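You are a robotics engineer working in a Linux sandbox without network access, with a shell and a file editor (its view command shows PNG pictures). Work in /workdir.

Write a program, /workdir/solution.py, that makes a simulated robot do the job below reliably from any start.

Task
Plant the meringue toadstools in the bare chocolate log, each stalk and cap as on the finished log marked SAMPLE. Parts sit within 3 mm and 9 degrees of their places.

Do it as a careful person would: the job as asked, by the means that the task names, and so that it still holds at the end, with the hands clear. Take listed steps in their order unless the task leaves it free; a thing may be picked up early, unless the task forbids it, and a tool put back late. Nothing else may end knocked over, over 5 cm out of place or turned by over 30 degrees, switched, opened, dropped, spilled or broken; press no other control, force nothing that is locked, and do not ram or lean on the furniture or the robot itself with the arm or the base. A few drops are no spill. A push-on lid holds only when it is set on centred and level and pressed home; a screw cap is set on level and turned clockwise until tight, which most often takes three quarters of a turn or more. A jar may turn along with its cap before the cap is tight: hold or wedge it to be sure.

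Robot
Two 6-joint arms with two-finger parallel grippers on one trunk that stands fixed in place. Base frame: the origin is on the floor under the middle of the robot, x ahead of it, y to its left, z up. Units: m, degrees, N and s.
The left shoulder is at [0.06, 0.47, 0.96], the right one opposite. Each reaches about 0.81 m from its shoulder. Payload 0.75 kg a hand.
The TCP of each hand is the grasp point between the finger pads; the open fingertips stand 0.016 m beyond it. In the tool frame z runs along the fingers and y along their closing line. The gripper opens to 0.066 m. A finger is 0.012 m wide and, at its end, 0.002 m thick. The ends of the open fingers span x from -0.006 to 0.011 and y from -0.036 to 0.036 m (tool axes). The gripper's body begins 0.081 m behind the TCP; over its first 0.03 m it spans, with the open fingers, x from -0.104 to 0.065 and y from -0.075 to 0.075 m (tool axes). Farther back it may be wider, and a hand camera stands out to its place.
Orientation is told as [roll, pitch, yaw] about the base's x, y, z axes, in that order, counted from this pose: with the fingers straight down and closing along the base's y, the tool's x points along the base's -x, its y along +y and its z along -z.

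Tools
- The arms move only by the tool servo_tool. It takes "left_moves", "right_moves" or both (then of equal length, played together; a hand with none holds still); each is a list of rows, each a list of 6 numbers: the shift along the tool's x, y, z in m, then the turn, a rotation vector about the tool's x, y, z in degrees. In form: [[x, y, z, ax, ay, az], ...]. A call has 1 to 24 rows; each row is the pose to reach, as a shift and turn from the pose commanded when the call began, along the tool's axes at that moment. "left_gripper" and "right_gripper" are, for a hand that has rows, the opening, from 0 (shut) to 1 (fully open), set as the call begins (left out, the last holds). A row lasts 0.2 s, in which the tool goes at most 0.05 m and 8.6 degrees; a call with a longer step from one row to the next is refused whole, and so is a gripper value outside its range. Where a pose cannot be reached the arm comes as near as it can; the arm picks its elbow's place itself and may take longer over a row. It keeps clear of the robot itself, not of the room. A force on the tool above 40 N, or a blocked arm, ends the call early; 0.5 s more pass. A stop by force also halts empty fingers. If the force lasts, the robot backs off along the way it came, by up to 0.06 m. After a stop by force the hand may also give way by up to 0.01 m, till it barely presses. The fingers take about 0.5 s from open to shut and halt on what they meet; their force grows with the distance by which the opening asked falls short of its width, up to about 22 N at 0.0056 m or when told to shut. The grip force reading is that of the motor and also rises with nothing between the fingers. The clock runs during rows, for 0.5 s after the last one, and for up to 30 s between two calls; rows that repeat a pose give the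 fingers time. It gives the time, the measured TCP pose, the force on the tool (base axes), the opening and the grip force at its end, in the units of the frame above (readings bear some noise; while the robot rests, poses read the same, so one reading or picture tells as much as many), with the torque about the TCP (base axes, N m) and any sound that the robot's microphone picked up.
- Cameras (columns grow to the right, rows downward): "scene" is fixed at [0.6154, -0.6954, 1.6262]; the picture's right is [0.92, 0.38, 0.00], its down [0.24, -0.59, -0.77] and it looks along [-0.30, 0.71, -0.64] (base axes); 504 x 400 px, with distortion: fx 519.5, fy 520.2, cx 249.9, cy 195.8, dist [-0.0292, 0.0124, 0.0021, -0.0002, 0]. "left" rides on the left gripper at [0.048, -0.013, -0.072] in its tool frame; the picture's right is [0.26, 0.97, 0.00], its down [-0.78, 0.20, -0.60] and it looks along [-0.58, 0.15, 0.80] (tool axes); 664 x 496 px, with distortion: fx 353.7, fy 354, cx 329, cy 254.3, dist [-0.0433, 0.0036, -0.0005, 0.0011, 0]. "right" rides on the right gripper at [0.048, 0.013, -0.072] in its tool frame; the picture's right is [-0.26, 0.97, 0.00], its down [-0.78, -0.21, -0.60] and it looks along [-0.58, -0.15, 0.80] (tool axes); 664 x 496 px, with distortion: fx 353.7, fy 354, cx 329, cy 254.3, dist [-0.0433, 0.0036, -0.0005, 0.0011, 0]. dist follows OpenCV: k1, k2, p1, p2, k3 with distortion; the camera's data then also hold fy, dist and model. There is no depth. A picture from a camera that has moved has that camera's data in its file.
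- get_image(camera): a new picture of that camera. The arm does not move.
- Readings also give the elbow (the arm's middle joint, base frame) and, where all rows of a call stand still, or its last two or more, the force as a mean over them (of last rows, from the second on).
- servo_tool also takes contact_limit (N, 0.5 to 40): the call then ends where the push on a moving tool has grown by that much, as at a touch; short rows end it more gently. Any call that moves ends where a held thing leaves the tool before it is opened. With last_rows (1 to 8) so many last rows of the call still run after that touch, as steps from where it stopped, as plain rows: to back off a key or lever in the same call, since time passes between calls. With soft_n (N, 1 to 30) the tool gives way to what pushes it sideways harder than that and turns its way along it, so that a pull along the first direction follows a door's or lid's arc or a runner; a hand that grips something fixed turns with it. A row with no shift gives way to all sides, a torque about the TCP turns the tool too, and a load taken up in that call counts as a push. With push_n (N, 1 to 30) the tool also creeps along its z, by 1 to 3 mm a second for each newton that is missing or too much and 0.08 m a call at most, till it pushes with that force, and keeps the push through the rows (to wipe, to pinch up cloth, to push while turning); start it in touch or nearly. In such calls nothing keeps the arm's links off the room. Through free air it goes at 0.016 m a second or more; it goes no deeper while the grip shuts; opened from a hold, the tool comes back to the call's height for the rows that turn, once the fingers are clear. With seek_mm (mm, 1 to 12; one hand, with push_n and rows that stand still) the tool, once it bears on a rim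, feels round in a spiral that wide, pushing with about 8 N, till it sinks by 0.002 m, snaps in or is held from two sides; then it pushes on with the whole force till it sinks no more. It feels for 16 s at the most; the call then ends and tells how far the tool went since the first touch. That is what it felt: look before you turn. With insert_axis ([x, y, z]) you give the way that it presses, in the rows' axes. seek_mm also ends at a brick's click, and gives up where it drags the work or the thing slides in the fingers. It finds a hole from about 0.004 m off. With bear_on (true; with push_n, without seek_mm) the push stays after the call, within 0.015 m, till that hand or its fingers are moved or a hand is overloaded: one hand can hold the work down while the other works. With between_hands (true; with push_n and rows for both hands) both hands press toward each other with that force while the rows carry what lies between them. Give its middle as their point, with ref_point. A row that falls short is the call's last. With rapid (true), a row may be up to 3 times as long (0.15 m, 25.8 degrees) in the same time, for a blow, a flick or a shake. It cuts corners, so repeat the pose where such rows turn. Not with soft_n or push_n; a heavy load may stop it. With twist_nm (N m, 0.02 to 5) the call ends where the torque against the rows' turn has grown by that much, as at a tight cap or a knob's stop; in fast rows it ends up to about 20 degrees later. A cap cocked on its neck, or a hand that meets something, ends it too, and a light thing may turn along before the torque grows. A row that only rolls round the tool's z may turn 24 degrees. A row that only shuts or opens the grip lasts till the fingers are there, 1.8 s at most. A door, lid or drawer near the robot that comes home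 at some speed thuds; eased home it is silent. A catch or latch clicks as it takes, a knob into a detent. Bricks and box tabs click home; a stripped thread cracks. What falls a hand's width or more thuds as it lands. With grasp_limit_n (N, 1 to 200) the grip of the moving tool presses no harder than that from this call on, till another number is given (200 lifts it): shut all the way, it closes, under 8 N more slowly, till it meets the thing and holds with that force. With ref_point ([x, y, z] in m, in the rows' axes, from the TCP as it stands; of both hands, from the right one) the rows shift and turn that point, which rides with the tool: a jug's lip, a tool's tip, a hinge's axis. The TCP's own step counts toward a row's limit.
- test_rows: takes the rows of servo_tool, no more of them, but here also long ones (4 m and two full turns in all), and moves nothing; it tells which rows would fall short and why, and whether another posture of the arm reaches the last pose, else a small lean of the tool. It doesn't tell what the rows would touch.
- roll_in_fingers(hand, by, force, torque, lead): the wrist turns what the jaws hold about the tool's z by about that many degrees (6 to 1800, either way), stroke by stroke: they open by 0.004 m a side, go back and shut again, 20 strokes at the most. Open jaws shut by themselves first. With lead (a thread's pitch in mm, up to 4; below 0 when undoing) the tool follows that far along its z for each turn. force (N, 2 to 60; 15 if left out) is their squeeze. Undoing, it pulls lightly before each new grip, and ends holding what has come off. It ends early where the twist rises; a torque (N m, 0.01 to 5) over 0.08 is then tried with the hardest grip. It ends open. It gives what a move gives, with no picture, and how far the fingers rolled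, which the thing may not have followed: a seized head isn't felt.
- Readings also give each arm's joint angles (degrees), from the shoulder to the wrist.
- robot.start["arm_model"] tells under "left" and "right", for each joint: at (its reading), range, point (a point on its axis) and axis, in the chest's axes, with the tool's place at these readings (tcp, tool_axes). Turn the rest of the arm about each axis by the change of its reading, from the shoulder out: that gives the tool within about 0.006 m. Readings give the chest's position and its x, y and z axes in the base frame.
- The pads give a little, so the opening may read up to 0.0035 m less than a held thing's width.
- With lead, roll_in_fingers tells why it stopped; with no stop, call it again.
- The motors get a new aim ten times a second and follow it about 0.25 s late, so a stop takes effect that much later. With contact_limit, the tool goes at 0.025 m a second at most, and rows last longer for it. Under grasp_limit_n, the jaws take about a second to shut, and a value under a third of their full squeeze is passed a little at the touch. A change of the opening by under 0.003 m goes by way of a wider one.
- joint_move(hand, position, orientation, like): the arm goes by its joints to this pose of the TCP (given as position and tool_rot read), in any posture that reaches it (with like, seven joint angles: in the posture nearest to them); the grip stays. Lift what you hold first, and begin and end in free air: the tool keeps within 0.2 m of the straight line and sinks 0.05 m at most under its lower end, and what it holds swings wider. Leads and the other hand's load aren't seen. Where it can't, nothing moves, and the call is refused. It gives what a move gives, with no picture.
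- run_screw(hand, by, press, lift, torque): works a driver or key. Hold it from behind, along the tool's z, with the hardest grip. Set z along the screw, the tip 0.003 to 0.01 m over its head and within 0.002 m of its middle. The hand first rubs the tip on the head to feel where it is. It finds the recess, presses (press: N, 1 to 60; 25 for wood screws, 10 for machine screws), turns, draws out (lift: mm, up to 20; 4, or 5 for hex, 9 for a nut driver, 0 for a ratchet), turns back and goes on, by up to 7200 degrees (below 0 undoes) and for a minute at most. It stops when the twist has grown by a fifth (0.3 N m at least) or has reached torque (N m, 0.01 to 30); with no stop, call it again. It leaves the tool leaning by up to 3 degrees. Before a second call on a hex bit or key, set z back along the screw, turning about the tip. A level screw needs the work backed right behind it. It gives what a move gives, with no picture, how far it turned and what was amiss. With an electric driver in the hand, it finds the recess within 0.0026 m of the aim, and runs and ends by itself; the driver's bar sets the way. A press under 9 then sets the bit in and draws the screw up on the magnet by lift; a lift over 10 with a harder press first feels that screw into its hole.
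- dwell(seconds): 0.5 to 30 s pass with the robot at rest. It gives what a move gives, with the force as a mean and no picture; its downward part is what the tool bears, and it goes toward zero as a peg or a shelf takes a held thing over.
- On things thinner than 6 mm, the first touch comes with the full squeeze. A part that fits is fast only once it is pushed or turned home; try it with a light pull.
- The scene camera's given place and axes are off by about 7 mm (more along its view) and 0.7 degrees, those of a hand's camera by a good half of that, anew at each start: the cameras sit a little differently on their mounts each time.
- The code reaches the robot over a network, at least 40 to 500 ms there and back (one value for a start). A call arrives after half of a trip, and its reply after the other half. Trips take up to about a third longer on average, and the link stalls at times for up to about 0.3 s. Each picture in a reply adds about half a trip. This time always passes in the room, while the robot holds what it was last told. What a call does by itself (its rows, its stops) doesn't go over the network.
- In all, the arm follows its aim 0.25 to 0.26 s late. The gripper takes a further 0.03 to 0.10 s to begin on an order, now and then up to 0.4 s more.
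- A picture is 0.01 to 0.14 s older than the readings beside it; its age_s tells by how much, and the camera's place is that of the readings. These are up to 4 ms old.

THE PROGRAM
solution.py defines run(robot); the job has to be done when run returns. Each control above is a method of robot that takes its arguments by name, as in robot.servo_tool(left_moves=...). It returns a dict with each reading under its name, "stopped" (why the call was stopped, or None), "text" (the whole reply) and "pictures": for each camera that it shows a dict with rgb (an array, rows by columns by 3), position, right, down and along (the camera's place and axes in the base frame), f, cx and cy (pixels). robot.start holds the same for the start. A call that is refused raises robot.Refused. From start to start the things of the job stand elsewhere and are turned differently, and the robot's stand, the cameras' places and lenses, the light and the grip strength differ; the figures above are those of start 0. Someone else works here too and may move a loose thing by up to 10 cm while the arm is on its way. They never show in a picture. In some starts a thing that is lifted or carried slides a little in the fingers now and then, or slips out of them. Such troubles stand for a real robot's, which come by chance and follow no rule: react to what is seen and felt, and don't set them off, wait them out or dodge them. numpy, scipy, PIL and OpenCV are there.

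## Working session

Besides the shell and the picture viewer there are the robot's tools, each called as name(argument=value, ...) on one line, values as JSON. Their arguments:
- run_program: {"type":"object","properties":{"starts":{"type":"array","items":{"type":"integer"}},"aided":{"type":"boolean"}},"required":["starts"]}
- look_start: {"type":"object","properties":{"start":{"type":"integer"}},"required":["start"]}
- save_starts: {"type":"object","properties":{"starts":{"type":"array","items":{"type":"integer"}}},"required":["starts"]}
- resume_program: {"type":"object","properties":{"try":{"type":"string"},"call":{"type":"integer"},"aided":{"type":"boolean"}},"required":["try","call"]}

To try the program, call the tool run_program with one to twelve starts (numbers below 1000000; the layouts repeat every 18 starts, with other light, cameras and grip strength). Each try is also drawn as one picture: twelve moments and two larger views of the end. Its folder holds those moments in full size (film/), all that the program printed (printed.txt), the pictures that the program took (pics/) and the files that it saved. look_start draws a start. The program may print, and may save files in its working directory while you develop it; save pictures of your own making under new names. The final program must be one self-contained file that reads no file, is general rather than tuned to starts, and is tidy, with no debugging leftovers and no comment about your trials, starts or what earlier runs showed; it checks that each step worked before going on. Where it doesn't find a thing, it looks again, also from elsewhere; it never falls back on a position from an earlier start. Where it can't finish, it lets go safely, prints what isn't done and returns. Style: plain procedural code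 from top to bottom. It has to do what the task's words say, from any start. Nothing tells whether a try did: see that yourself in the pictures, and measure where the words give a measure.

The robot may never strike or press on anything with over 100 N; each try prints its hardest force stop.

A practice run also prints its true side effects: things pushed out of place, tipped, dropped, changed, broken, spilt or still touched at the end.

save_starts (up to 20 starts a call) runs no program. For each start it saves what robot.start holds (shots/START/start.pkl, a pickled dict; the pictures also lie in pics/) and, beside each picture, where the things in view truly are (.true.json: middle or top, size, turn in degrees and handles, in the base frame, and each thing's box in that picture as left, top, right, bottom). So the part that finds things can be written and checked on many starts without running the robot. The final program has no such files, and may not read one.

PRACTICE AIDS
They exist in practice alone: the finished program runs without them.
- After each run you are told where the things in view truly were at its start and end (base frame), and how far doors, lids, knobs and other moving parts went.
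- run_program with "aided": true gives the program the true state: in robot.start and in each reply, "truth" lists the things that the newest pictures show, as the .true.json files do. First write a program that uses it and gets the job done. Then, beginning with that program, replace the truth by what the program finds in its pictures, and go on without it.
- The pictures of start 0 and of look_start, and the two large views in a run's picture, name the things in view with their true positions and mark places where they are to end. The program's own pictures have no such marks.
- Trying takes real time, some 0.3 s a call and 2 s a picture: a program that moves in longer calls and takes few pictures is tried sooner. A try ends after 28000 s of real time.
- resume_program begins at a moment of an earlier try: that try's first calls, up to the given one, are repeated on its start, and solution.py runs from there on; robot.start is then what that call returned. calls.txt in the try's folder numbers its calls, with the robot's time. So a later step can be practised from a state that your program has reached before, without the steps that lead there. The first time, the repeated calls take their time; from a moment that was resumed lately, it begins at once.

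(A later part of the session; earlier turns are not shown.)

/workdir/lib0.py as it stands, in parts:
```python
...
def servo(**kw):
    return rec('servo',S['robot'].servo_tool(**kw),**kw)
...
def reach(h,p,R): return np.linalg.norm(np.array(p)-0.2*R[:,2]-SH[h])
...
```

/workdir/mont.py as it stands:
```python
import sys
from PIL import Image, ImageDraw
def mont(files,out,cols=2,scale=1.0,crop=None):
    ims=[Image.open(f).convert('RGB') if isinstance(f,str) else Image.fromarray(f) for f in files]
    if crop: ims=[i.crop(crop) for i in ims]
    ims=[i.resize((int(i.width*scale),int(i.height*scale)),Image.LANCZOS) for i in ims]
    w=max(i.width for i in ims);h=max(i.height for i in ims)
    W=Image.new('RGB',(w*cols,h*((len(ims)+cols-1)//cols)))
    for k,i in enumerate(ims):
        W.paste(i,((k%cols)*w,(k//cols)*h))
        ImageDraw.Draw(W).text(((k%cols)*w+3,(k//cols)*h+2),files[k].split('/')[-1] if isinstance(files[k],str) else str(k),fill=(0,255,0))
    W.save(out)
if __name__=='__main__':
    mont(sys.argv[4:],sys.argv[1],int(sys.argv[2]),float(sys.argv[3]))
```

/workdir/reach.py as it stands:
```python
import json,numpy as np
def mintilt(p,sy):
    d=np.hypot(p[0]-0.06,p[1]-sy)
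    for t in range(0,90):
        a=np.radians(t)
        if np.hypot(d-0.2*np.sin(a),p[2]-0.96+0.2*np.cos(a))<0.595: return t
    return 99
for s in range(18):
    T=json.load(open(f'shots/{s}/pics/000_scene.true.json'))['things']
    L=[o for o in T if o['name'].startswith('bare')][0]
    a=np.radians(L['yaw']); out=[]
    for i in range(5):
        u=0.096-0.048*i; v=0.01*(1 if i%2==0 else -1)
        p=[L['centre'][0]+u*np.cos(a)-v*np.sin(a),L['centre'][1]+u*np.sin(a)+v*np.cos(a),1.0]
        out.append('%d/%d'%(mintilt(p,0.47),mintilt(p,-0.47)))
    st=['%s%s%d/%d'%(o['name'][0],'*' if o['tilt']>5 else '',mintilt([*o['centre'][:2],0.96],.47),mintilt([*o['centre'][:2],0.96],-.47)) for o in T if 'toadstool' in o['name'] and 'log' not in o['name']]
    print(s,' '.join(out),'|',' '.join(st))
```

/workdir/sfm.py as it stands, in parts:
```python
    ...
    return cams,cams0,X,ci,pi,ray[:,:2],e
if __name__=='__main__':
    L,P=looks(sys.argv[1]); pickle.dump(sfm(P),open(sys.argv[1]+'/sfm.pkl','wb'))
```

```bash
cd /workdir; df -h . | tail -1
mkdir -p parts; cat > parts/10_base.py <<'EOF'
"""Plant the meringue toadstools in the bare chocolate log as on the SAMPLE log.

The hands survey the table, calibrate themselves on those pictures and read the sample. Then every
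stalk and every cap is found, picked, measured in the fingers, set in its place and checked.
Lengths are in metres, poses are 4x4 matrices in the base frame.
"""
import cv2
import numpy as np
from scipy import ndimage, sparse
from scipy.sparse.csgraph import connected_components
from scipy.spatial.transform import Rotation

HANDS = ("left", "right")
UP = np.array([0.0, 0.0, 1.0])
FINGERS_DOWN = np.diag([-1.0, 1.0, -1.0])
JOINTS = [0, 1, 3, 4, 5, 6]     # the third of the seven listed joints is fixed
FULL_OPENING = 0.066
STRETCH = 0.597                 # farthest useful distance from shoulder to wrist


# ---------------------------------------------------------------- geometry

def turn(vector):
    return cv2.Rodrigues(np.asarray(vector, float))[0]


def turn_of(matrix):
    return Rotation.from_matrix(matrix[:3, :3]).as_rotvec()


def pose(rotation=np.eye(3), place=(0, 0, 0)):
    result = np.eye(4)
    result[:3, :3], result[:3, 3] = rotation, place
    return result


def inverse(a):
    return pose(a[:3, :3].T, -a[:3, :3].T @ a[:3, 3])


def apply(a, points):
    return np.asarray(points) @ a[:3, :3].T + a[:3, 3]


def nudged(a, step):
    """The pose shifted by step[:3] and turned about its own origin by step[3:], in the outer axes."""
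    return pose(turn(step[3:6]) @ a[:3, :3], a[:3, 3] + step[:3])


def shifted(a, shift):
    return pose(a[:3, :3], a[:3, 3] + shift)


def gap(a, b):
    """The step that takes pose a to pose b."""
    return np.r_[b[:3, 3] - a[:3, 3], turn_of(b[:3, :3] @ a[:3, :3].T)]


def length(v):
    return np.linalg.norm(v, axis=-1)


def unit(v):
    return v / np.maximum(length(v), 1e-12)[..., None]


def cross_matrix(v):
    return np.cross(np.eye(3), np.asarray(v)[..., None, :])


def swing(a, b):
    """The shortest rotation that takes direction a to direction b."""
    axis = np.cross(a, b)
    return turn(unit(axis) * np.arctan2(length(axis), a @ b))


def lean(a):
    """Degrees between a pose's z axis and the vertical."""
    return np.degrees(np.arccos(np.clip(a[2, 2], -1, 1)))


def hand_axes(heading, tilt, spin=0.0):
    """Tool axes with the fingers tilted from straight down toward the heading (degrees)."""
    heading, tilt, spin = np.radians([heading, tilt, spin])
    return turn([0, 0, heading]) @ turn([0, -tilt, 0]) @ FINGERS_DOWN @ turn([0, 0, spin])


EOF
cat > parts/20_arm.py <<'EOF'
# ---------------------------------------------------------------- arms

def make_arm(start, hand):
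    """An arm's model. 'errors' holds joint offsets (6), camera mount error (6) and link sag (2)."""
    model = start["arm_model"][hand]
    chest = np.array(start["chest position"])
    tool = pose(Rotation.from_matrix(np.transpose(model["tool_axes"])).as_matrix(), model["tcp"] + chest)
    arm = {"hand": hand, "zero": np.radians(model["at"])[JOINTS], "range": np.radians(model["range"])[JOINTS],
           "points": np.array(model["point"])[JOINTS] + chest, "axes": unit(np.array(model["axis"])[JOINTS]),
           "tool": tool, "errors": np.zeros(14), "opening": FULL_OPENING}
    arm["shoulder"] = arm["points"][1]
    arm["hand_length"] = length(arm["points"][4] - tool[:3, 3])
    arm["mount"] = inverse(tool) @ given_camera(start["pictures"][hand])
    arm["tool_in_camera"] = inverse(arm["mount"])
    arm["q"] = arm["zero"].copy()
    arm["command"] = tool
    arm["slack"] = np.radians([0.1, 1.1, 0.7, 0.2, 0.35, 0.1])
    arm["bias"] = np.zeros(6)
    note_readings(arm, start)
    return arm


def chain(arm, q):
    """The tool's pose by the motors' angles, with the joints' axes and points."""
    total, axes, points = np.eye(4), [], []
    for axis, point, angle in zip(arm["axes"], arm["points"], q - arm["zero"]):
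        axes.append(total[:3, :3] @ axis)
        points.append(apply(total, point))
        rotation = turn(axis * angle)
        total = total @ pose(rotation, point - rotation @ point)
    return total @ arm["tool"], np.array(axes), np.array(points)


def true_camera(arm, q, errors=None):
    errors = arm["errors"] if errors is None else errors
    points = chain(arm, q)[2]
    levers = length((points[4] - points[1:3])[:, :2])
    sag = np.r_[0, errors[12:] * levers, 0, 0, 0]
    return chain(arm, q + errors[:6] + sag)[0] @ arm["mount"] @ nudged(np.eye(4), errors[6:12])


def true_tool(arm, q=None):
    return true_camera(arm, arm["q"] if q is None else q) @ arm["tool_in_camera"]


def joints_for(arm, goal, q, calibrated=True):
    """Motor angles near q that bring the tool to the goal, or None."""
    q = q.copy()
    for _ in range(40):
        tool, axes, points = chain(arm, q)
        miss = gap(true_tool(arm, q) if calibrated else tool, goal)
        if length(miss) < 2e-5:
            return q
        jacobian = np.r_[np.cross(axes, tool[:3, 3] - points).T, axes.T]
        step = np.linalg.solve(jacobian.T @ jacobian + 1e-6 * np.eye(6), jacobian.T @ miss)
        q += step / max(1, np.abs(step).max() / 0.3)
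        q[2] = max(q[2], 0.21)
    return None


def posture_for(arm, goal):
    """Motor angles for the goal with the elbow up and the wrist bent down, well within their ranges."""
    if stretch(arm, goal) > STRETCH + 0.002:
        return None
    wrist = goal[:3, 3] - arm["hand_length"] * goal[:3, 2]
    waist = np.radians(bearing(arm, wrist)) * arm["axes"][0, 2]
    q = joints_for(arm, goal, np.array([waist, 0.4, 1.2, 0, 1.1, 0]))
    if q is None or q[4] < 0.25 or (q < arm["range"][:, 0] + 0.06).any() or (q > arm["range"][:, 1] - 0.06).any():
        return None
    return q


def bearing(arm, place):
    return np.degrees(np.arctan2(place[1] - arm["shoulder"][1], place[0] - arm["shoulder"][0]))


def stretch(arm, goal):
    return length(goal[..., :3, 3] - arm["hand_length"] * goal[..., :3, 2] - arm["shoulder"])


def within_reach(arm, goal, limit=STRETCH - 0.007):
    """The goal, drawn level toward the shoulder as far as needed."""
    wrist = goal[:3, 3] - arm["hand_length"] * goal[:3, 2] - arm["shoulder"]
    excess = length(wrist[:2]) - np.sqrt(limit ** 2 - wrist[2] ** 2)
    return shifted(goal, -max(excess, 0) * np.r_[unit(wrist[:2]), 0])


def note_readings(arm, reply):
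    hand = arm["hand"]
    axes = Rotation.from_euler("xyz", reply[hand + "_tool_rot"], degrees=True).as_matrix() @ FINGERS_DOWN
    read = np.radians(reply[hand + "_joint angles"])[JOINTS]
    exact = joints_for(arm, pose(axes, reply[hand + "_position"]), read, calibrated=False)
    arm["q"] = read if exact is None else exact
    arm["opening"] = reply[hand + "_grip_width"]
    arm["force"] = np.array(reply[hand + "_contact_force"])


def play(robot, arm, aims, **options):
    """Send motor aims as rows; returns why the robot stopped, if it did."""
    for first in range(0, len(aims), 24):
        poses = [chain(arm, q)[0] for q in aims[first:first + 24]]
        steps = [inverse(arm["command"]) @ p for p in poses]
        rows = [np.r_[s[:3, 3], np.degrees(turn_of(s))].tolist() for s in steps]
        reply = robot.servo_tool(**{arm["hand"] + "_moves": rows}, **options)
        note_readings(arm, reply)
        arm["command"] = poses[-1]
        if reply["stopped"]:
            print("stopped:", reply["stopped"])
            arm["command"] = chain(arm, arm["q"] + arm["bias"])[0]
            return reply["stopped"]
    return None


def follow(robot, arm, path, **options):
    """Run through a path of motor angles, leading each joint by its friction and easing off at the end."""
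    path = np.array([arm["q"], *path])
    way = np.clip((path[-1] - path[max(0, len(path) - 4)]) / np.radians(0.04), -1, 1)
    leads = np.clip(np.diff(path, axis=0) / np.radians(0.04), -1, 1)
    leads[-2:] = way
    aims = list(path[1:] + arm["bias"] + leads * arm["slack"])
    stopped = play(robot, arm, aims + [aims[-1]] * 2 + [path[-1] + arm["bias"]], **options)
    return stopped, path[-1] - arm["q"], way


def spaced(arm, q_from, q_to, step=0.03):
    """Joint-space path in rows short enough for the servo."""
    probes = [chain(arm, q_from + (q_to - q_from) * s)[0] for s in np.linspace(0, 1, 7)]
    gaps = np.array([gap(a, b) for a, b in zip(probes, probes[1:])])
    count = int(6 * max(length(gaps[:, :3]).max() / step, length(gaps[:, 3:]).max() / 0.09)) + 2
    ease = np.linspace(0, 1, count + 1)[1:]
    return [q_from + (q_to - q_from) * s for s in ease]


EOF
cat > parts/30_cam.py <<'EOF'
# ---------------------------------------------------------------- pictures

def given_camera(picture):
    axes = np.c_[picture["right"], picture["down"], picture["along"]]
    return pose(Rotation.from_matrix(axes).as_matrix(), picture["position"])


def take_view(robot, arm):
    picture = robot.get_image(camera=arm["hand"])["pictures"][arm["hand"]]
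    q = joints_for(arm, given_camera(picture) @ inverse(arm["mount"]), arm["q"], calibrated=False)
    q = arm["q"] if q is None else q
    return {"arm": arm, "q": q, "camera": true_camera(arm, q), "opening": arm["opening"], "rgb": picture["rgb"],
            "focal": np.array([picture["f"], picture["fy"]]), "centre": np.array([picture["cx"], picture["cy"]]),
            "dist": np.array(picture["dist"], float)}


def project(view, points):
    local = apply(inverse(view["camera"]), points)
    x, y = np.moveaxis(local[..., :2] / np.maximum(local[..., 2:], 1e-3), -1, 0)
    k1, k2, p1, p2, k3 = view["dist"]
    r = np.minimum(x * x + y * y, 3.0)
    gain = 1 + r * (k1 + r * (k2 + r * k3))
    bent = np.stack([x * gain + 2 * p1 * x * y + p2 * (r + 2 * x * x),
                     y * gain + p1 * (r + 2 * y * y) + 2 * p2 * x * y], -1)
    return bent * view["focal"] + view["centre"]


def rays(view, pixels):
    """Directions in the camera's axes, scaled to z = 1."""
    bent = (np.asarray(pixels, float).reshape(-1, 1, 2) - view["centre"]) / view["focal"]
    flat = cv2.undistortPoints(bent, np.eye(3), view["dist"]).reshape(-1, 2)
    return np.c_[flat, np.ones(len(flat))]


def on_plane(view, pixels, height):
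    ways = rays(view, pixels) @ view["camera"][:3, :3].T
    eye = view["camera"][:3, 3]
    return eye + ways * (height - eye[2]) / np.minimum(ways[:, 2:], -1e-3)


def sample(image, pixels, outside=0):
    grid = np.clip(pixels, -1e4, 1e4).astype(np.float32).reshape(-1, pixels.shape[-2], 2)
    values = cv2.remap(image, grid, None, cv2.INTER_LINEAR, borderValue=(outside,) * 3)
    return values.reshape(pixels.shape[:-1] + image.shape[2:])


EOF
cat > rec.py <<'EOF'
"""dev only: records calls; replays them."""
import pickle,copy,glob,numpy as np
from PIL import Image
class Rec:
    def __init__(s,robot):
        s.r=robot;s.start=robot.start;s.Refused=robot.Refused;s.log=[('start',{},s.strip(robot.start))];s.last=robot.start
    def strip(s,r):
        r=dict(r);r['pictures']={k:{a:b for a,b in v.items() if a!='rgb'} for k,v in r.get('pictures',{}).items()};return r
    def __getattr__(s,n):
        def f(**kw):
            try: r=getattr(s.r,n)(**kw)
            except s.r.Refused as e:
                s.log.append((n,kw,{'refused':str(e)}));raise
            s.log.append((n,kw,s.strip(r)));s.last=r;return r
        return f
    def save(s): pickle.dump(s.log,open('log.pkl','wb'))
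def load(run):
    L=pickle.load(open(run+'/log.pkl','rb'))
    files={c:sorted(glob.glob(f'{run}/pics/*_{c}.png'),key=lambda f:int(f.split('/')[-1].split('_')[0])) for c in('left','right','scene')}
    for n,kw,r in L:
        for c,p in r.get('pictures',{}).items(): p['file']=files[c].pop(0)
    return L
def withrgb(r):
    r=dict(r);r['pictures']={c:dict(p,rgb=np.array(Image.open(p['file']).convert('RGB'))) for c,p in r.get('pictures',{}).items()};return r
class End(BaseException):pass
class Replay:
    class Refused(Exception):pass
    def __init__(s,run):
        s.L=load(run);s.i=1;s.start=withrgb(s.L[0][2]);s.last=s.start
    def __getattr__(s,n):
        def f(**kw):
            if s.i>=len(s.L): raise End('end of log')
            m,k,r=s.L[s.i]
            if m!=n or (n=='get_image' and k!=kw): raise End(f'diverged at call {s.i}: {n} vs {m}')
            s.i+=1
            if 'refused' in r: raise s.Refused(r['refused'])
            s.last=withrgb(r);return s.last
        return f
EOF
cat > mk.sh <<'EOF'
#!/bin/bash
cd /workdir; cat parts/*.py > dev.py
EOF
chmod +x mk.sh; ./mk.sh
cat > solution.py <<'EOF'
import sys; sys.path.insert(0,'/workdir')
from dev import *
import rec
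np.set_printoptions(precision=2,suppress=True,linewidth=200)
def run(robot):
    robot=rec.Rec(robot); rng=np.random.default_rng(0)
    try:
      for h in HANDS:
        arm=make_arm(robot.start,h); sy=np.sign(arm['shoulder'][1])
        for p,t in (([0.35,0.25*sy,1.06],15),([0.5,0.12*sy,1.03],30),([0.55,0.02*sy,1.03],45)):
            g=within_reach(arm,pose(hand_axes(bearing(arm,p),t),p)); q=posture_for(arm,g)
            path=spaced(arm,arm['q'],q); s,miss,way=follow(robot,arm,path)
            print(h,'go',np.degrees(q),np.degrees(miss),way,arm['force'])
            for k in range(16):
                if k<6: d=np.radians([.6,.6,1,1,1,1])*rng.choice([-1,1],6)
                else:
                    d=joints_for(arm,shifted(true_tool(arm),rng.normal(size=3)*0.002),arm['q'])-arm['q']
                q=arm['q']+d; s,miss,way=follow(robot,arm,spaced(arm,arm['q'],q))
                print(h[0],np.degrees(d),np.degrees(miss),gap(true_tool(arm),true_tool(arm,q))[:3]*1000,arm['force'])
        g=pose(hand_axes(0,0),[0.3,0.47*sy,1.15]); follow(robot,arm,spaced(arm,arm['q'],posture_for(arm,g)))
    finally: robot.save(); print('\n'*3000)
EOF
```

```text
/dev/vda        252G  1.6G   80G   2% /
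```

run_program(starts=[0], aided=true)

```text
start 0: the program ran to its end; ended at 204 s after 106 calls; force stops 0; side effects: none; picture: runs/005_start0/film.png
truly, at the start (base frame, m): bare chocolate log middle [0.49, 0.11, 0.918], turned -90.0 degrees; tall toadstool stalk middle [0.442, -0.139, 0.925], turned 86.0 degrees; red toadstool cap middle [0.372, 0.222, 0.917], turned -54.0 degrees; short toadstool stalk middle [0.397, 0.3, 0.918], turned -73.0 degrees; yellow toadstool cap middle [0.343, -0.181, 0.909], turned 54.0 degrees; tall toadstool stalk middle [0.314, 0.023, 0.933], turned -62.0 degrees; brown toadstool cap middle [0.617, 0.106, 0.909], turned -134.0 degrees; short toadstool stalk middle [0.458, -0.084, 0.918], turned 35.0 degrees; red toadstool cap middle [0.285, 0.078, 0.917], turned -123.0 degrees; tall toadstool stalk middle [0.435, -0.048, 0.908], turned 98.0 degrees; yellow toadstool cap middle [0.293, 0.219, 0.917], turned 70.0 degrees; marble meringue board middle [0.331, 0.074, 0.904], turned -86.0 degrees; finished toadstool log middle [0.5, 0.44, 0.941], turned -90.0 degrees; brown food colour cap middle [0.596, -0.463, 0.965], turned -90.0 degrees; brown food colour bottle middle [0.596, -0.463, 0.932], turned -90.0 degrees; squirrel lid middle [0.688, -0.344, 1.018], turned -90.0 degrees
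truly, at the end (base frame, m): bare chocolate log middle [0.486, 0.107, 0.918], turned -92.0 degrees; tall toadstool stalk middle [0.418, -0.161, 0.908], turned 137.0 degrees; red toadstool cap middle [0.372, 0.222, 0.917], turned -54.0 degrees; short toadstool stalk middle [0.397, 0.3, 0.918], turned -73.0 degrees; yellow toadstool cap middle [0.343, -0.181, 0.909], turned 54.0 degrees; tall toadstool stalk middle [0.314, 0.023, 0.933], turned -62.0 degrees; brown toadstool cap middle [0.617, 0.106, 0.909], turned -134.0 degrees; short toadstool stalk middle [0.458, -0.084, 0.918], turned 35.0 degrees; red toadstool cap middle [0.285, 0.078, 0.917], turned -123.0 degrees; tall toadstool stalk middle [0.435, -0.048, 0.908], turned 98.0 degrees; yellow toadstool cap middle [0.293, 0.219, 0.917], turned 70.0 degrees; finished toadstool log middle [0.5, 0.44, 0.941], turned -90.0 degrees; brown food colour cap middle [0.596, -0.463, 0.965], turned -90.0 degrees; brown food colour bottle middle [0.596, -0.463, 0.932], turned -90.0 degrees; squirrel lid middle [0.688, -0.344, 1.018], turned -90.0 degrees
```

```bash
cd /workdir; R=$(ls -d runs/*|tail -1); grep -v '^$' $R/printed.txt | awk 'NR%17<=8 && NR%17!=0 || NR%17==12' | head -70
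```

```text
left go [ 37.17  -8.88 101.3    0.    72.62  -0.06] [ 0.11 -0.18 -0.14  0.07 -0.07  0.1 ] [-1.   -1.    1.   -0.93 -1.   -1.  ] [-2.6  2.6 -3.4]
l [ 0.6  0.6  1.  -1.  -1.  -1. ] [-0.06 -0.11 -0.37 -0.06 -0.19  0.01] [ 1.83 -0.71  3.1 ] [-2.   2.  -3.2]
l [-0.6 -0.6 -1.   1.   1.   1. ] [-0.22  0.02  0.01  0.13 -0.05 -0.3 ] [ 0.72  0.64 -0.12] [ 1.  -2.2  2.8]
l [0.6 0.6 1.  1.  1.  1. ] [ 0.12 -0.57 -0.42 -0.15 -0.09  0.16] [ 0.72 -0.91  6.03] [ 2.  -2.   0.3]
l [ 0.6  0.6 -1.   1.   1.  -1. ] [ 0.22 -0.39 -0.1  -0.09 -0.12  0.06] [-0.46 -0.98  3.08] [ 4.6 -3.1  2.1]
l [-0.6  0.6  1.  -1.   1.   1. ] [ 0.04 -0.18 -0.43  0.18 -0.17  0.02] [ 1.22 -2.02  3.59] [-1.6  1.6 -1.1]
l [ 0.6 -0.6 -1.   1.  -1.   1. ] [ 0.01 -0.06 -0.04  0.1   0.45  0.09] [-1.41  0.57  0.37] [ 0.6 -1.5  0.8]
l [-0.38 -0.11  0.17  0.06 -0.05 -0.39] [-0.13 -0.12 -0.21 -0.08 -0.06 -0.21] [1.41 0.29 1.94] [-1.2  1.1 -3.1]
l [ 0.27 -0.24  0.33 -0.03 -0.1   0.27] [ 0.07 -0.19 -0.27  0.08  0.06  0.05] [ 0.18 -1.01  2.68] [-1.4 -0.1 -1.6]
left go [38.49 20.91 72.14  0.   56.99 -0.05] [-0.   -0.47 -0.31  0.06  0.28  0.05] [ 1.  1. -1. -1. -1. -1.] [ 5.  -4.1  2.9]
l [-0.6 -0.6 -1.   1.  -1.   1. ] [-0.16 -0.55  0.1   0.35 -0.13 -0.05] [-0.17  0.87  5.04] [-0.5 -0.6 -0.8]
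l [-0.6 -0.6  1.   1.  -1.  -1. ] [-0.12 -0.6  -0.23  0.08  0.03 -0.39] [0.52 0.78 7.47] [ 1.2 -0.9  0.2]
l [ 0.6 -0.6  1.  -1.   1.  -1. ] [-0.06 -0.53 -0.35  0.05 -0.15 -0.03] [ 1.11 -0.38  7.89] [-1.5  2.1 -0.3]
l [ 0.6  0.6  1.  -1.   1.  -1. ] [-0.16 -1.02  0.03  0.29 -0.48 -0.3 ] [ 1.02  0.08 10.34] [-3.5  3.1 -2.1]
l [ 0.6 -0.6  1.  -1.   1.  -1. ] [-0.02 -0.55 -0.23 -0.1  -0.06 -0.25] [ 0.96 -0.17  6.78] [-2.7  2.9 -2.3]
l [ 0.6  0.6  1.  -1.   1.   1. ] [-0.08 -1.    0.17  0.04 -0.56  0.24] [ 1.16 -0.23  8.96] [-2.3  2.2 -2.3]
l [-0.49  0.1  -0.4   0.19  0.28 -0.57] [ 0.04 -0.8   0.39  0.17 -0.29 -0.12] [-1.13 -0.26  5.37] [ 6.1 -3.8  1.8]
l [-0.38 -0.52  0.77  0.12 -0.27 -0.41] [-0.11 -0.14  0.23 -0.24 -0.18  0.5 ] [0.8  1.6  0.08] [-4.1  2.3  1.3]
left go [42.56 35.85 53.58  0.   45.62 -0.05] [ 0.1  -0.07 -1.69 -0.28  1.06  0.3 ] [ 1.  1. -1.  1. -1.  1.] [-2.5  1.6 -1.4]
l [-0.6  0.6 -1.   1.  -1.  -1. ] [ 0.01 -0.43 -0.71 -0.15  0.43 -0.08] [ 0.39 -0.11  9.42] [ 4.2 -4.4  1.9]
l [-0.6 -0.6  1.   1.  -1.   1. ] [-0.1  -0.54 -0.67  0.04  0.16  0.02] [ 1.41  0.11 11.05] [-3.1  3.4 -2.7]
l [ 0.6 -0.6 -1.   1.   1.  -1. ] [-0.01 -0.66 -0.19  0.04 -0.09  0.15] [ 0.16 -0.05  9.34] [ 4.4 -3.3  0.8]
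l [-0.6  0.6  1.  -1.   1.   1. ] [-0.29 -1.12 -0.14  0.23 -0.62 -0.24] [ 3.12  1.   15.36] [-4.   3.4 -1.6]
l [-0.6  0.6  1.  -1.   1.   1. ] [ 0.01 -0.09 -1.23 -0.25 -0.17  0.21] [ 3.96 -2.8  10.32] [-5.4  3.9 -1.6]
l [-0.6 -0.6 -1.   1.  -1.   1. ] [ 0.06 -0.63 -0.61  0.11  0.22  0.3 ] [ 0.54 -1.71 11.19] [ 7.7 -5.4  0.9]
l [ 0.03  0.42 -1.3  -0.06  0.88  0.09] [-0.01 -0.67 -0.    0.35 -0.14 -0.12] [-0.11 -0.92  8.04] [ 6.1 -4.2  3.1]
l [ 0.15 -0.58  1.28 -0.11 -0.7   0.19] [ 0.07 -0.43 -0.31  0.06  0.24 -0.16] [-0.15 -1.18  6.56] [ 6.9 -5.7  2.4]
right go [ 37.21  -8.86 101.28   0.    72.62  -0.05] [-0.35 -0.76 -0.17  0.51 -0.08 -0.5 ] [ 1.    1.    1.    0.01 -1.   -0.85] [ 0.1  0.6 -1.2]
r [ 0.6  0.6  1.  -1.   1.   1. ] [-0.   -0.87 -0.27  0.57 -0.2  -0.22] [-0.76  1.83  7.12] [-2.2 -1.  -2.4]
r [-0.6 -0.6 -1.  -1.  -1.  -1. ] [-0.18 -0.63  0.3   0.33  0.06 -0.13] [-1.82 -1.46  2.11] [2.2 2.3 2.7]
r [-0.6  0.6  1.  -1.   1.   1. ] [-0.55 -0.82 -0.43  0.62 -0.27 -0.51] [ 2.02 -0.15  7.58] [-1.2 -0.7 -3.9]
r [ 0.6  0.6  1.  -1.  -1.   1. ] [-0.34 -1.    0.07  0.45 -0.43 -0.4 ] [ 0.4  -0.41  5.88] [-1.8 -2.3 -3.2]
r [-0.6 -0.6 -1.  -1.  -1.  -1. ] [-0.22 -0.59  0.54  0.49 -0.2  -0.35] [-2.02 -1.25  0.57] [2.9 3.8 2.4]
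r [-0.6 -0.6 -1.   1.   1.   1. ] [-0.16 -0.3   0.27  0.6  -0.34 -0.35] [-0.95  0.57  0.32] [1.6 0.8 1.5]
r [ 0.05 -0.29 -0.37  0.02  0.66 -0.04] [-0.3  -0.23  0.53  0.51 -0.66 -0.25] [-0.16 -0.27 -1.47] [3.8 2.7 3.2]
r [-0.16  0.22  0.31 -0.01 -0.55 -0.08] [-0.11 -1.02 -0.08  0.34 -0.13 -0.08] [-0.48  0.19  6.95] [-2.4 -2.8 -3.9]
right go [38.51 20.94 72.1   0.   57.   -0.06] [-0.05 -0.84 -0.09  0.46 -0.07 -0.04] [-0.13  1.   -1.    1.   -1.   -1.  ] [ 0.   0.4 -0.2]
r [-0.6  0.6 -1.  -1.   1.   1. ] [-0.16 -1.36  0.27  0.61 -0.23 -0.15] [-1.36 -0.78 11.88] [5.8 4.6 3.4]
r [ 0.6  0.6  1.   1.   1.  -1. ] [-0.02 -1.39  0.07  0.47 -0.35 -0.16] [-0.62  1.09 13.59] [ 1.2  1.3 -0.8]
r [ 0.6 -0.6 -1.   1.   1.  -1. ] [-0.06 -0.56  0.22  0.4  -0.24 -0.18] [-0.68  0.3   4.4 ] [-2. -2. -1.]
r [0.6 0.6 1.  1.  1.  1. ] [-0.05 -1.12  0.1   0.57 -0.6  -0.12] [ 0.22  1.91 10.81] [-4.6 -3.1 -3.4]
r [-0.6 -0.6  1.  -1.   1.   1. ] [-0.14 -0.6  -0.12  0.59 -0.32 -0.22] [0.89 1.38 6.68] [-6.1 -3.8 -2.5]
r [-0.6 -0.6  1.  -1.   1.  -1. ] [-0.21 -0.64 -0.42  0.73 -0.2  -0.16] [1.78 1.92 8.57] [-4.6 -3.9 -1.7]
r [ 0.32  0.2  -0.38 -0.08  0.2   0.33] [-0.06 -1.34  0.77  0.63 -0.64 -0.18] [-1.65  0.65  8.27] [ 0.   0.5 -0.8]
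r [-0.35 -0.5   1.1   0.03 -0.64 -0.3 ] [-0.34 -0.04  0.31  0.3  -0.33 -0.62] [ 1.05 -1.93 -1.3 ] [-8.4 -5.6  1.5]
right go [42.58 35.9  53.5   0.01 45.64 -0.06] [-0.01 -1.25  0.08  0.43 -0.13 -0.  ] [ 1.  1. -1.  1. -1. -1.] [ 0.1 -0.5 -0.2]
r [ 0.6 -0.6  1.   1.  -1.   1. ] [-0.01 -0.64 -0.17  0.46  0.03 -0.01] [-0.81  0.57  8.75] [2.4 2.6 2.3]
r [ 0.6  0.6 -1.   1.   1.  -1. ] [-0.09 -1.15  0.24  0.71 -0.49 -0.3 ] [-0.67  0.41 12.78] [6.  5.4 1.1]
r [ 0.6  0.6 -1.  -1.   1.  -1. ] [-0.01 -1.35  0.6   0.76 -0.62 -0.28] [-1.81  0.87 12.65] [ 0.6  0.6 -0.5]
r [ 0.6  0.6 -1.   1.  -1.  -1. ] [-0.02 -1.71  1.16  0.51 -0.63 -0.01] [-2.27 -0.79 12.87] [5.2 6.2 1.6]
r [-0.6 -0.6 -1.   1.   1.  -1. ] [-0.36 -0.62  0.86  0.83 -1.03 -0.6 ] [ 1.58 -1.39  3.19] [3.6 3.1 3.3]
r [ 0.6  0.6 -1.   1.   1.   1. ] [-0.15 -1.45  0.86  0.35 -0.96  0.01] [ 0.58 -0.65 12.85] [3.3 3.7 0.7]
r [ 0.12 -0.21  0.72 -0.1  -0.5   0.16] [-0.1  -0.11  0.13  1.06 -0.22 -0.82] [-1.04  1.33  0.74] [-8.9 -9.6 -0.6]
r [ 0.09 -1.13  1.05 -0.06  0.08  0.1 ] [-0.1  -0.42 -0.1   0.67  0.21 -0.58] [-0.63  0.25  5.21] [5.7 5.6 5.7]
```

```bash
cd /workdir; cat > an7.py <<'EOF'
from dev import *
import rec,pickle,sys
np.set_printoptions(precision=2,suppress=True,linewidth=200)
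import matplotlib; matplotlib.use('Agg'); import matplotlib.pyplot as plt
def series(L,start,h):
    arm=make_arm(start,h); cmd=arm['command']; out=[]; q0=arm['q']
    for n,kw,r in L[1:]:
        if h+'_moves' in kw and 'refused' not in r:
            qs=[]
            for row in kw[h+'_moves']:
                row=np.array(row); c=cmd@pose(turn(np.radians(row[3:])),row[:3]); qs.append(c)
            cmd=c; note_readings(arm,r); q=arm['q']; T,A,P=chain(arm,q)
            qc=[joints_for(arm,c,q,False) for c in qs[-2:]]
            if any(x is None for x in qc): continue
            tau=np.cross(A,T[:3,3]-P)@arm['force']+A@np.array(r[h+'_ft_torque'])
            com=P[4]+0.09*T[:3,2]
            g=np.array([A[j]@np.cross(com-P[j],-UP) for j in range(6)])
            out.append(dict(q=q,dq=q-q0,e=qc[-1]-q,lead=qc[0]-q,tau=tau,g=g,z=T[2,3])); q0=q
    return {k:np.array([o[k] for o in out]) for k in out[0]}
if __name__=='__main__':
  L=rec.load('runs/005_start0'); st=rec.withrgb(L[0][2])
  fig,ax=plt.subplots(2,6,figsize=(18,6))
  for i,h in enumerate(HANDS):
    D=series(L,st,h); ok=D['z']>0.99
    for j in range(6):
        e=np.degrees(D['e'][ok,j]);H=np.c_[D['tau'][ok,j],D['g'][ok,j],np.ones(ok.sum())]
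        x=np.linalg.lstsq(H,e,rcond=1e-3)[0]; print(h,j,x,'rms',(e-H@x).std().round(3),e.std().round(3))
        ax[i,j].scatter(D['tau'][ok,j],e,c=D['g'][ok,j],s=12)
  plt.tight_layout();plt.savefig('v/a.png',dpi=70)
EOF
python3 an7.py
```

```text
Traceback (most recent call last):
  File "/workdir/an7.py", line 4, in <module>
    import matplotlib; matplotlib.use('Agg'); import matplotlib.pyplot as plt
    ^^^^^^^^^^^^^^^^^
ModuleNotFoundError: No module named 'matplotlib'
```

```bash
cd /workdir; pip list 2>/dev/null | head -30; cat > plot.py <<'EOF'
import numpy as np,cv2
def scat(x,y,c=None,title='',W=300,H=220):
    im=np.full((H,W,3),255,'uint8'); x=np.array(x,float);y=np.array(y,float)
    x0,x1,y0,y1=x.min(),x.max()+1e-9,y.min(),y.max()+1e-9
    f=lambda a,b:(int(35+(a-x0)/(x1-x0)*(W-45)),int(H-18-(b-y0)/(y1-y0)*(H-36)))
    if x0<0<x1: cv2.line(im,f(0,y0),f(0,y1),(200,200,200))
    if y0<0<y1: cv2.line(im,f(x0,0),f(x1,0),(200,200,200))
    c=np.zeros(len(x)) if c is None else np.array(c,float); c=(c-c.min())/(np.ptp(c)+1e-9)
    for a,b,k in zip(x,y,c): cv2.circle(im,f(a,b),2,(int(255*k),int(150*(1-abs(2*k-1))),int(255*(1-k))),-1)
    for t,p in((title,(60,11)),('%.3g'%y1,(0,22)),('%.3g'%y0,(0,H-18)),('%.3g'%x0,(30,H-3)),('%.3g'%x1,(W-40,H-3))): cv2.putText(im,t,p,0,0.38,(0,0,0))
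    return im
def grid(ims,cols,out='v/a.png'):
    while len(ims)%cols: ims.append(ims[0]*0)
    cv2.imwrite(out,np.vstack([np.hstack(ims[i:i+cols]) for i in range(0,len(ims),cols)])[...,::-1])
EOF
python3 - <<'EOF'
s=open('an7.py').read()
s=s.replace("import matplotlib; matplotlib.use('Agg'); import matplotlib.pyplot as plt","from plot import *").replace("fig,ax=plt.subplots(2,6,figsize=(18,6))","ims=[]").replace("ax[i,j].scatter(D['tau'][ok,j],e,c=D['g'][ok,j],s=12)","ims.append(scat(D['tau'][ok,j],e,D['g'][ok,j],f'{h} {j} e vs tau',240,200))").replace("plt.tight_layout();plt.savefig('v/a.png',dpi=70)","grid(ims,6)")
open('an7.py','w').write(s)
EOF
python3 an7.py
```

```text
left 0 [0.01 0.   0.04] rms 0.205 0.205
left 1 [ 0.   -1.08  0.08] rms 0.249 0.274
left 2 [-0.1  -7.86  2.29] rms 0.321 0.393
left 3 [-0.11  2.35 -0.03] rms 0.211 0.211
left 4 [-0.09  3.98 -0.07] rms 0.283 0.301
left 5 [-1.76 -0.    0.03] rms 0.199 0.203
right 0 [-0.12  0.   -0.19] rms 0.147 0.15
right 1 [-0.09 -2.6   0.35] rms 0.341 0.412
right 2 [-0.21 -4.12  1.3 ] rms 0.19 0.348
right 3 [-0.08  0.06  0.42] rms 0.172 0.172
right 4 [ 0.04  1.87 -0.26] rms 0.185 0.188
right 5 [ 1.9   0.   -0.24] rms 0.148 0.155
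```

View /workdir/v/a.png

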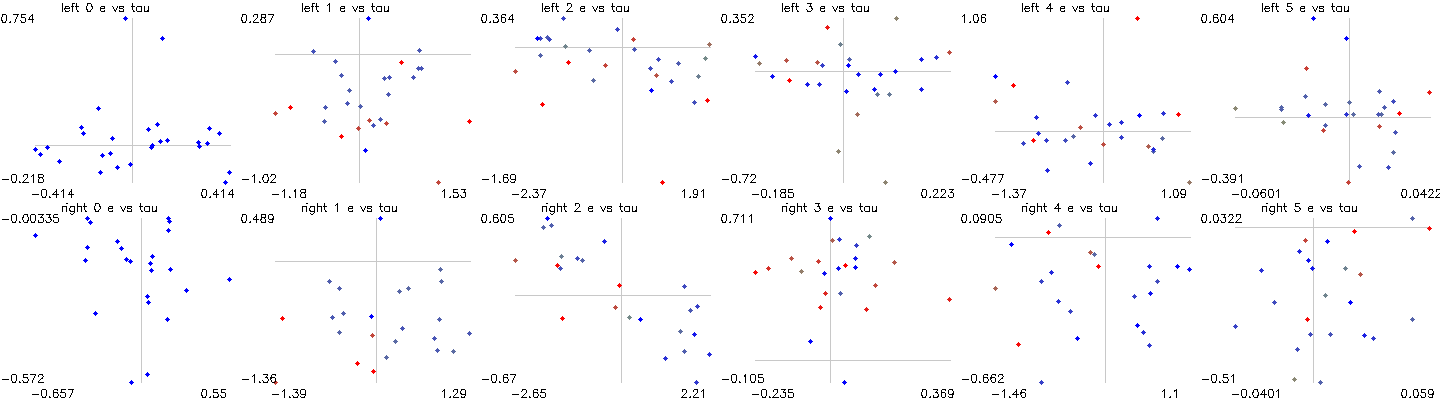

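```bash
cd /workdir; cat > solution.py <<'EOF'
import sys; sys.path.insert(0,'/workdir')
from dev import *
import rec,pickle
np.set_printoptions(precision=2,suppress=True,linewidth=200)
def run(robot):
    robot=rec.Rec(robot); OUT={}
    try:
      for h in HANDS:
        arm=make_arm(robot.start,h); sy=np.sign(arm['shoulder'][1])
        p=[0.46,0.16*sy,1.1]; g=pose(hand_axes(bearing(arm,p),35),p); q=posture_for(arm,g)
        play(robot,arm,spaced(arm,arm['q'],q))
        rot=Rotation.from_matrix(g[:3,:3]@FINGERS_DOWN).as_euler('xyz',degrees=True)
        print('before',np.degrees(q-arm['q']))
        r=robot.joint_move(hand=h,position=p,orientation=rot.tolist(),like=robot.last[h+'_joint angles']); note_readings(arm,r); arm['command']=g
        print('after',np.degrees(q-arm['q']),r['t'],r['text'][-200:])
        S=[]
        for a in list(range(1,9))+list(range(7,-9,-1))+list(range(-7,9)):
            c=q+np.radians(a*np.array([.1,.3,.3,.15,.2,.1])); play(robot,arm,[c]); S.append((np.degrees(c-q),np.degrees(arm['q']-q),robot.last['t']))
        for k in range(6):
            r=robot.dwell(seconds=1); note_readings(arm,r); print('dwell',np.degrees(c-arm['q']),r['t'])
        for sgn in (-1,1):
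          for n in (1,2,4,8):
            c0=q-sgn*np.radians([1,2.5,2.5,2,2,2]); play(robot,arm,[c0]*4); play(robot,arm,[q]*n); print('step',sgn,n,np.degrees(q-arm['q']))
        for sgn in (-1,1):
          for amp in (0.6,1.0,1.5):
            c0=q-sgn*np.radians([1,2.5,2.5,2,2,2]); play(robot,arm,[c0]*4)
            b=np.radians([.2,1.3,.9,.3,.5,.2])*amp
            play(robot,arm,[q+b*(-1)**k*(1-k/16) for k in range(16)]+[q]); print('dither',sgn,amp,np.degrees(q-arm['q']))
        OUT[h]=S
        g=pose(hand_axes(0,0),[0.3,0.47*sy,1.15]); play(robot,arm,spaced(arm,arm['q'],posture_for(arm,g)))
    finally: robot.save(); pickle.dump(OUT,open('out.pkl','wb')); print('\n'*3000)
EOF
```

```text
(no output)
```

run_program(starts=[1], aided=true)

```text
start 1: the program crashed; ended at 96 s after 70 calls; force stops 0; side effects: none; picture: runs/006_start1/film.png
truly, at the start (base frame, m): bare chocolate log middle [0.49, 0.01, 0.918], turned -90.0 degrees; tall toadstool stalk middle [0.321, -0.232, 0.925], turned 131.0 degrees; red toadstool cap middle [0.513, -0.225, 0.909], turned 160.0 degrees; short toadstool stalk middle [0.246, -0.006, 0.918], turned -119.0 degrees; yellow toadstool cap middle [0.358, -0.031, 0.917], turned -162.0 degrees; tall toadstool stalk middle [0.33, 0.235, 0.925], turned 153.0 degrees; brown toadstool cap middle [0.364, 0.071, 0.917], turned 76.0 degrees; short toadstool stalk middle [0.588, 0.012, 0.918], turned -37.0 degrees; red toadstool cap middle [0.295, 0.307, 0.909], turned 129.0 degrees; tall toadstool stalk middle [0.3, -0.102, 0.933], turned 158.0 degrees; yellow toadstool cap middle [0.396, 0.213, 0.909], turned 160.0 degrees; marble meringue board middle [0.335, -0.01, 0.904], turned -90.0 degrees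; finished toadstool log middle [0.5, 0.34, 0.941], turned -90.0 degrees
truly, at the end (base frame, m): bare chocolate log middle [0.49, 0.01, 0.918], turned -90.0 degrees; tall toadstool stalk middle [0.321, -0.232, 0.925], turned 131.0 degrees; red toadstool cap middle [0.513, -0.225, 0.909], turned 160.0 degrees; short toadstool stalk middle [0.246, -0.006, 0.918], turned -119.0 degrees; yellow toadstool cap middle [0.358, -0.031, 0.917], turned -162.0 degrees; tall toadstool stalk middle [0.33, 0.235, 0.925], turned 153.0 degrees; brown toadstool cap middle [0.364, 0.071, 0.917], turned 76.0 degrees; short toadstool stalk middle [0.588, 0.012, 0.918], turned -37.0 degrees; red toadstool cap middle [0.295, 0.307, 0.909], turned 129.0 degrees; tall toadstool stalk middle [0.3, -0.102, 0.933], turned 158.0 degrees; yellow toadstool cap middle [0.396, 0.213, 0.909], turned 160.0 degrees; finished toadstool log middle [0.5, 0.34, 0.941], turned -90.0 degrees; marble meringue board middle [0.335, -0.01, 0.904], turned -90.0 degrees; unpainted meringue mushroom cap middle [0.747, -0.116, 0.91], turned -92.0 degrees; unpainted meringue drop middle [0.773, -0.085, 0.909], turned -81.0 degrees; cling film scrap middle [0.788, 0.399, 0.914]






















































































































































































































































































































































































































































































































































































































































































































































































































































































































































































































































































































































































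





























































































































































































































































































































































































































Traceback (most recent call last):
  File "solution.py", line 28, in run
    play(robot,arm,[q+b*(-1)**k*(1-k/16) for k in range(16)]+[q]); print('dither',sgn,amp,np.degrees(q-arm['q']))
    ~~~~^^^^^^^^^^^^^^^^^^^^^^^^^^^^^^^^^^^^^^^^^^^^^^^^^^^^^^^^^
  File "/workdir/dev.py", line 191, in play
    reply = robot.servo_tool(**{arm["hand"] + "_moves": rows}, **options)
  File "/workdir/rec.py", line 11, in f
    try: r=getattr(s.r,n)(**kw)
           ~~~~~~~~~~~~~~^^^^^^
Refused: row 2 steps farther than a row can; nothing moved
```

```bash
cd /workdir; R=$(ls -d runs/*|tail -1); grep -v '^$' $R/printed.txt | grep -v "^chest\|^right_\|^left"; python3 -c "
from plot import *
import pickle
O=pickle.load(open('$R/out.pkl','rb'))
grid([scat([s[0][j] for s in O[h]],[s[1][j] for s in O[h]],range(len(O[h])),f'{h} {j} meas vs cmd',240,200) for h in O for j in range(6)],6)"
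```

```text
before [ 0.29 -1.55  0.45 -0.67 -0.4   0.32]
after [ 0.07 -1.53 -0.03  0.04 -0.13  0.09] 4.2 oint angles: [60.3, 17.9, 0.0, 53.9, 0.0, 108.9, 60.2]
dwell [ 0.07 -0.38 -0.    0.03 -0.19  0.1 ] 47.4
dwell [ 0.06 -0.37 -0.1   0.03 -0.11  0.09] 49.3
dwell [ 0.07 -0.47  0.06  0.03 -0.26  0.1 ] 51.1
dwell [ 0.06 -0.46 -0.02  0.03 -0.19  0.09] 52.9
dwell [ 0.06 -0.52  0.06  0.03 -0.31  0.09] 54.8
dwell [ 0.04 -0.47 -0.13  0.03 -0.18  0.07] 56.6
step -1 1 [-0.46 -2.15 -0.98  0.09 -0.47 -0.82]
step -1 2 [-0.44 -2.01 -1.44  0.43  0.25 -0.81]
step -1 4 [-0.26 -2.17 -1.09  0.08  0.06 -0.47]
step -1 8 [ 0.03 -2.39 -0.32 -0.05 -0.39 -0.07]
step 1 1 [ 0.41 -0.38  0.69  0.14 -0.21  0.48]
step 1 2 [ 0.18 -0.42 -0.16  0.3   0.68  0.19]
step 1 4 [ 0.41 -0.6   0.15  0.04  0.25  0.36]
step 1 8 [ 0.07 -0.18 -0.76  0.2   0.54  0.07]
dither -1 0.6 [-0.1  -1.71 -0.45  0.08  0.26  0.  ]
dither -1 1.0 [-0.17 -1.83 -0.51  0.32  0.04 -0.44]
Traceback (most recent call last):
  File "solution.py", line 28, in run
    play(robot,arm,[q+b*(-1)**k*(1-k/16) for k in range(16)]+[q]); print('dither',sgn,amp,np.degrees(q-arm['q']))
    ~~~~^^^^^^^^^^^^^^^^^^^^^^^^^^^^^^^^^^^^^^^^^^^^^^^^^^^^^^^^^
  File "/workdir/dev.py", line 191, in play
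    reply = robot.servo_tool(**{arm["hand"] + "_moves": rows}, **options)
  File "/workdir/rec.py", line 11, in f
    try: r=getattr(s.r,n)(**kw)
           ~~~~~~~~~~~~~~^^^^^^
Refused: row 2 steps farther than a row can; nothing movedTraceback (most recent call last):
  File "<string>", line 5, in <module>
    grid([scat([s[0][j] for s in O[h]],[s[1][j] for s in O[h]],range(len(O[h])),f'{h} {j} meas vs cmd',240,200) for h in O for j in range(6)],6)
    ~~~~^^^^^^^^^^^^^^^^^^^^^^^^^^^^^^^^^^^^^^^^^^^^^^^^^^^^^^^^^^^^^^^^^^^^^^^^^^^^^^^^^^^^^^^^^^^^^^^^^^^^^^^^^^^^^^^^^^^^^^^^^^^^^^^^^^^^^^^^
  File "/workdir/plot.py", line 14, in grid
    cv2.imwrite(out,np.vstack([np.hstack(ims[i:i+cols]) for i in range(0,len(ims),cols)])[...,::-1])
                    ~~~~~~~~~^^^^^^^^^^^^^^^^^^^^^^^^^^^^^^^^^^^^^^^^^^^^^^^^^^^^^^^^^^^^
    return _nx.concatenate(arrs, 0, dtype=dtype, casting=casting)
           ~~~~~~~~~~~~~~~^^^^^^^^^^^^^^^^^^^^^^^^^^^^^^^^^^^^^^^
ValueError: need at least one array to concatenate
```

View /workdir/v/a.png

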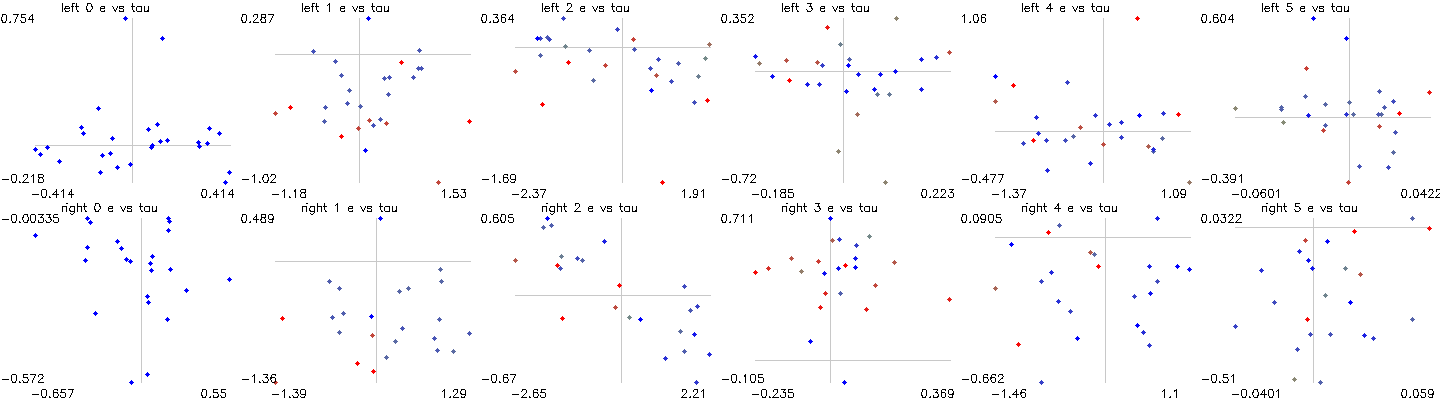

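```bash
cd /workdir; cat > an8.py <<'EOF'
from dev import *
from plot import *
import rec
np.set_printoptions(precision=2,suppress=True,linewidth=200)
L=rec.load('runs/006_start1'); st=rec.withrgb(L[0][2]); h='left'; arm=make_arm(st,h)
i0=[i for i,l in enumerate(L) if l[0]=='joint_move'][0]
p=[0.46,0.16,1.1]; g=pose(hand_axes(bearing(arm,p),35),p); q=posture_for(arm,g)
A=list(range(1,9))+list(range(7,-9,-1))+list(range(-7,9)); C=[];M=[];F=[]
for a,l in zip(A,L[i0+1:]):
    note_readings(arm,l[2]); C.append(a*np.array([.1,.3,.3,.15,.2,.1])); M.append(np.degrees(arm['q']-q))
    T,Ax,P=chain(arm,arm['q']); F.append(np.cross(Ax,T[:3,3]-P)@arm['force']+Ax@np.array(l[2][h+'_ft_torque']))
C=np.array(C);M=np.array(M);F=np.array(F)
grid([scat(C[:,j],M[:,j],range(len(C)),f'{j} meas vs cmd',240,240) for j in range(6)]+[scat(C[:,j]-M[:,j],F[:,j],range(len(C)),f'{j} tau vs e',240,240) for j in range(6)],6)
print([l[2]['t'] for l in L[i0:i0+6]])
EOF
python3 an8.py
```

```text
[4.2, 5.2, 6.2, 7.3, 8.3, 9.3]
```

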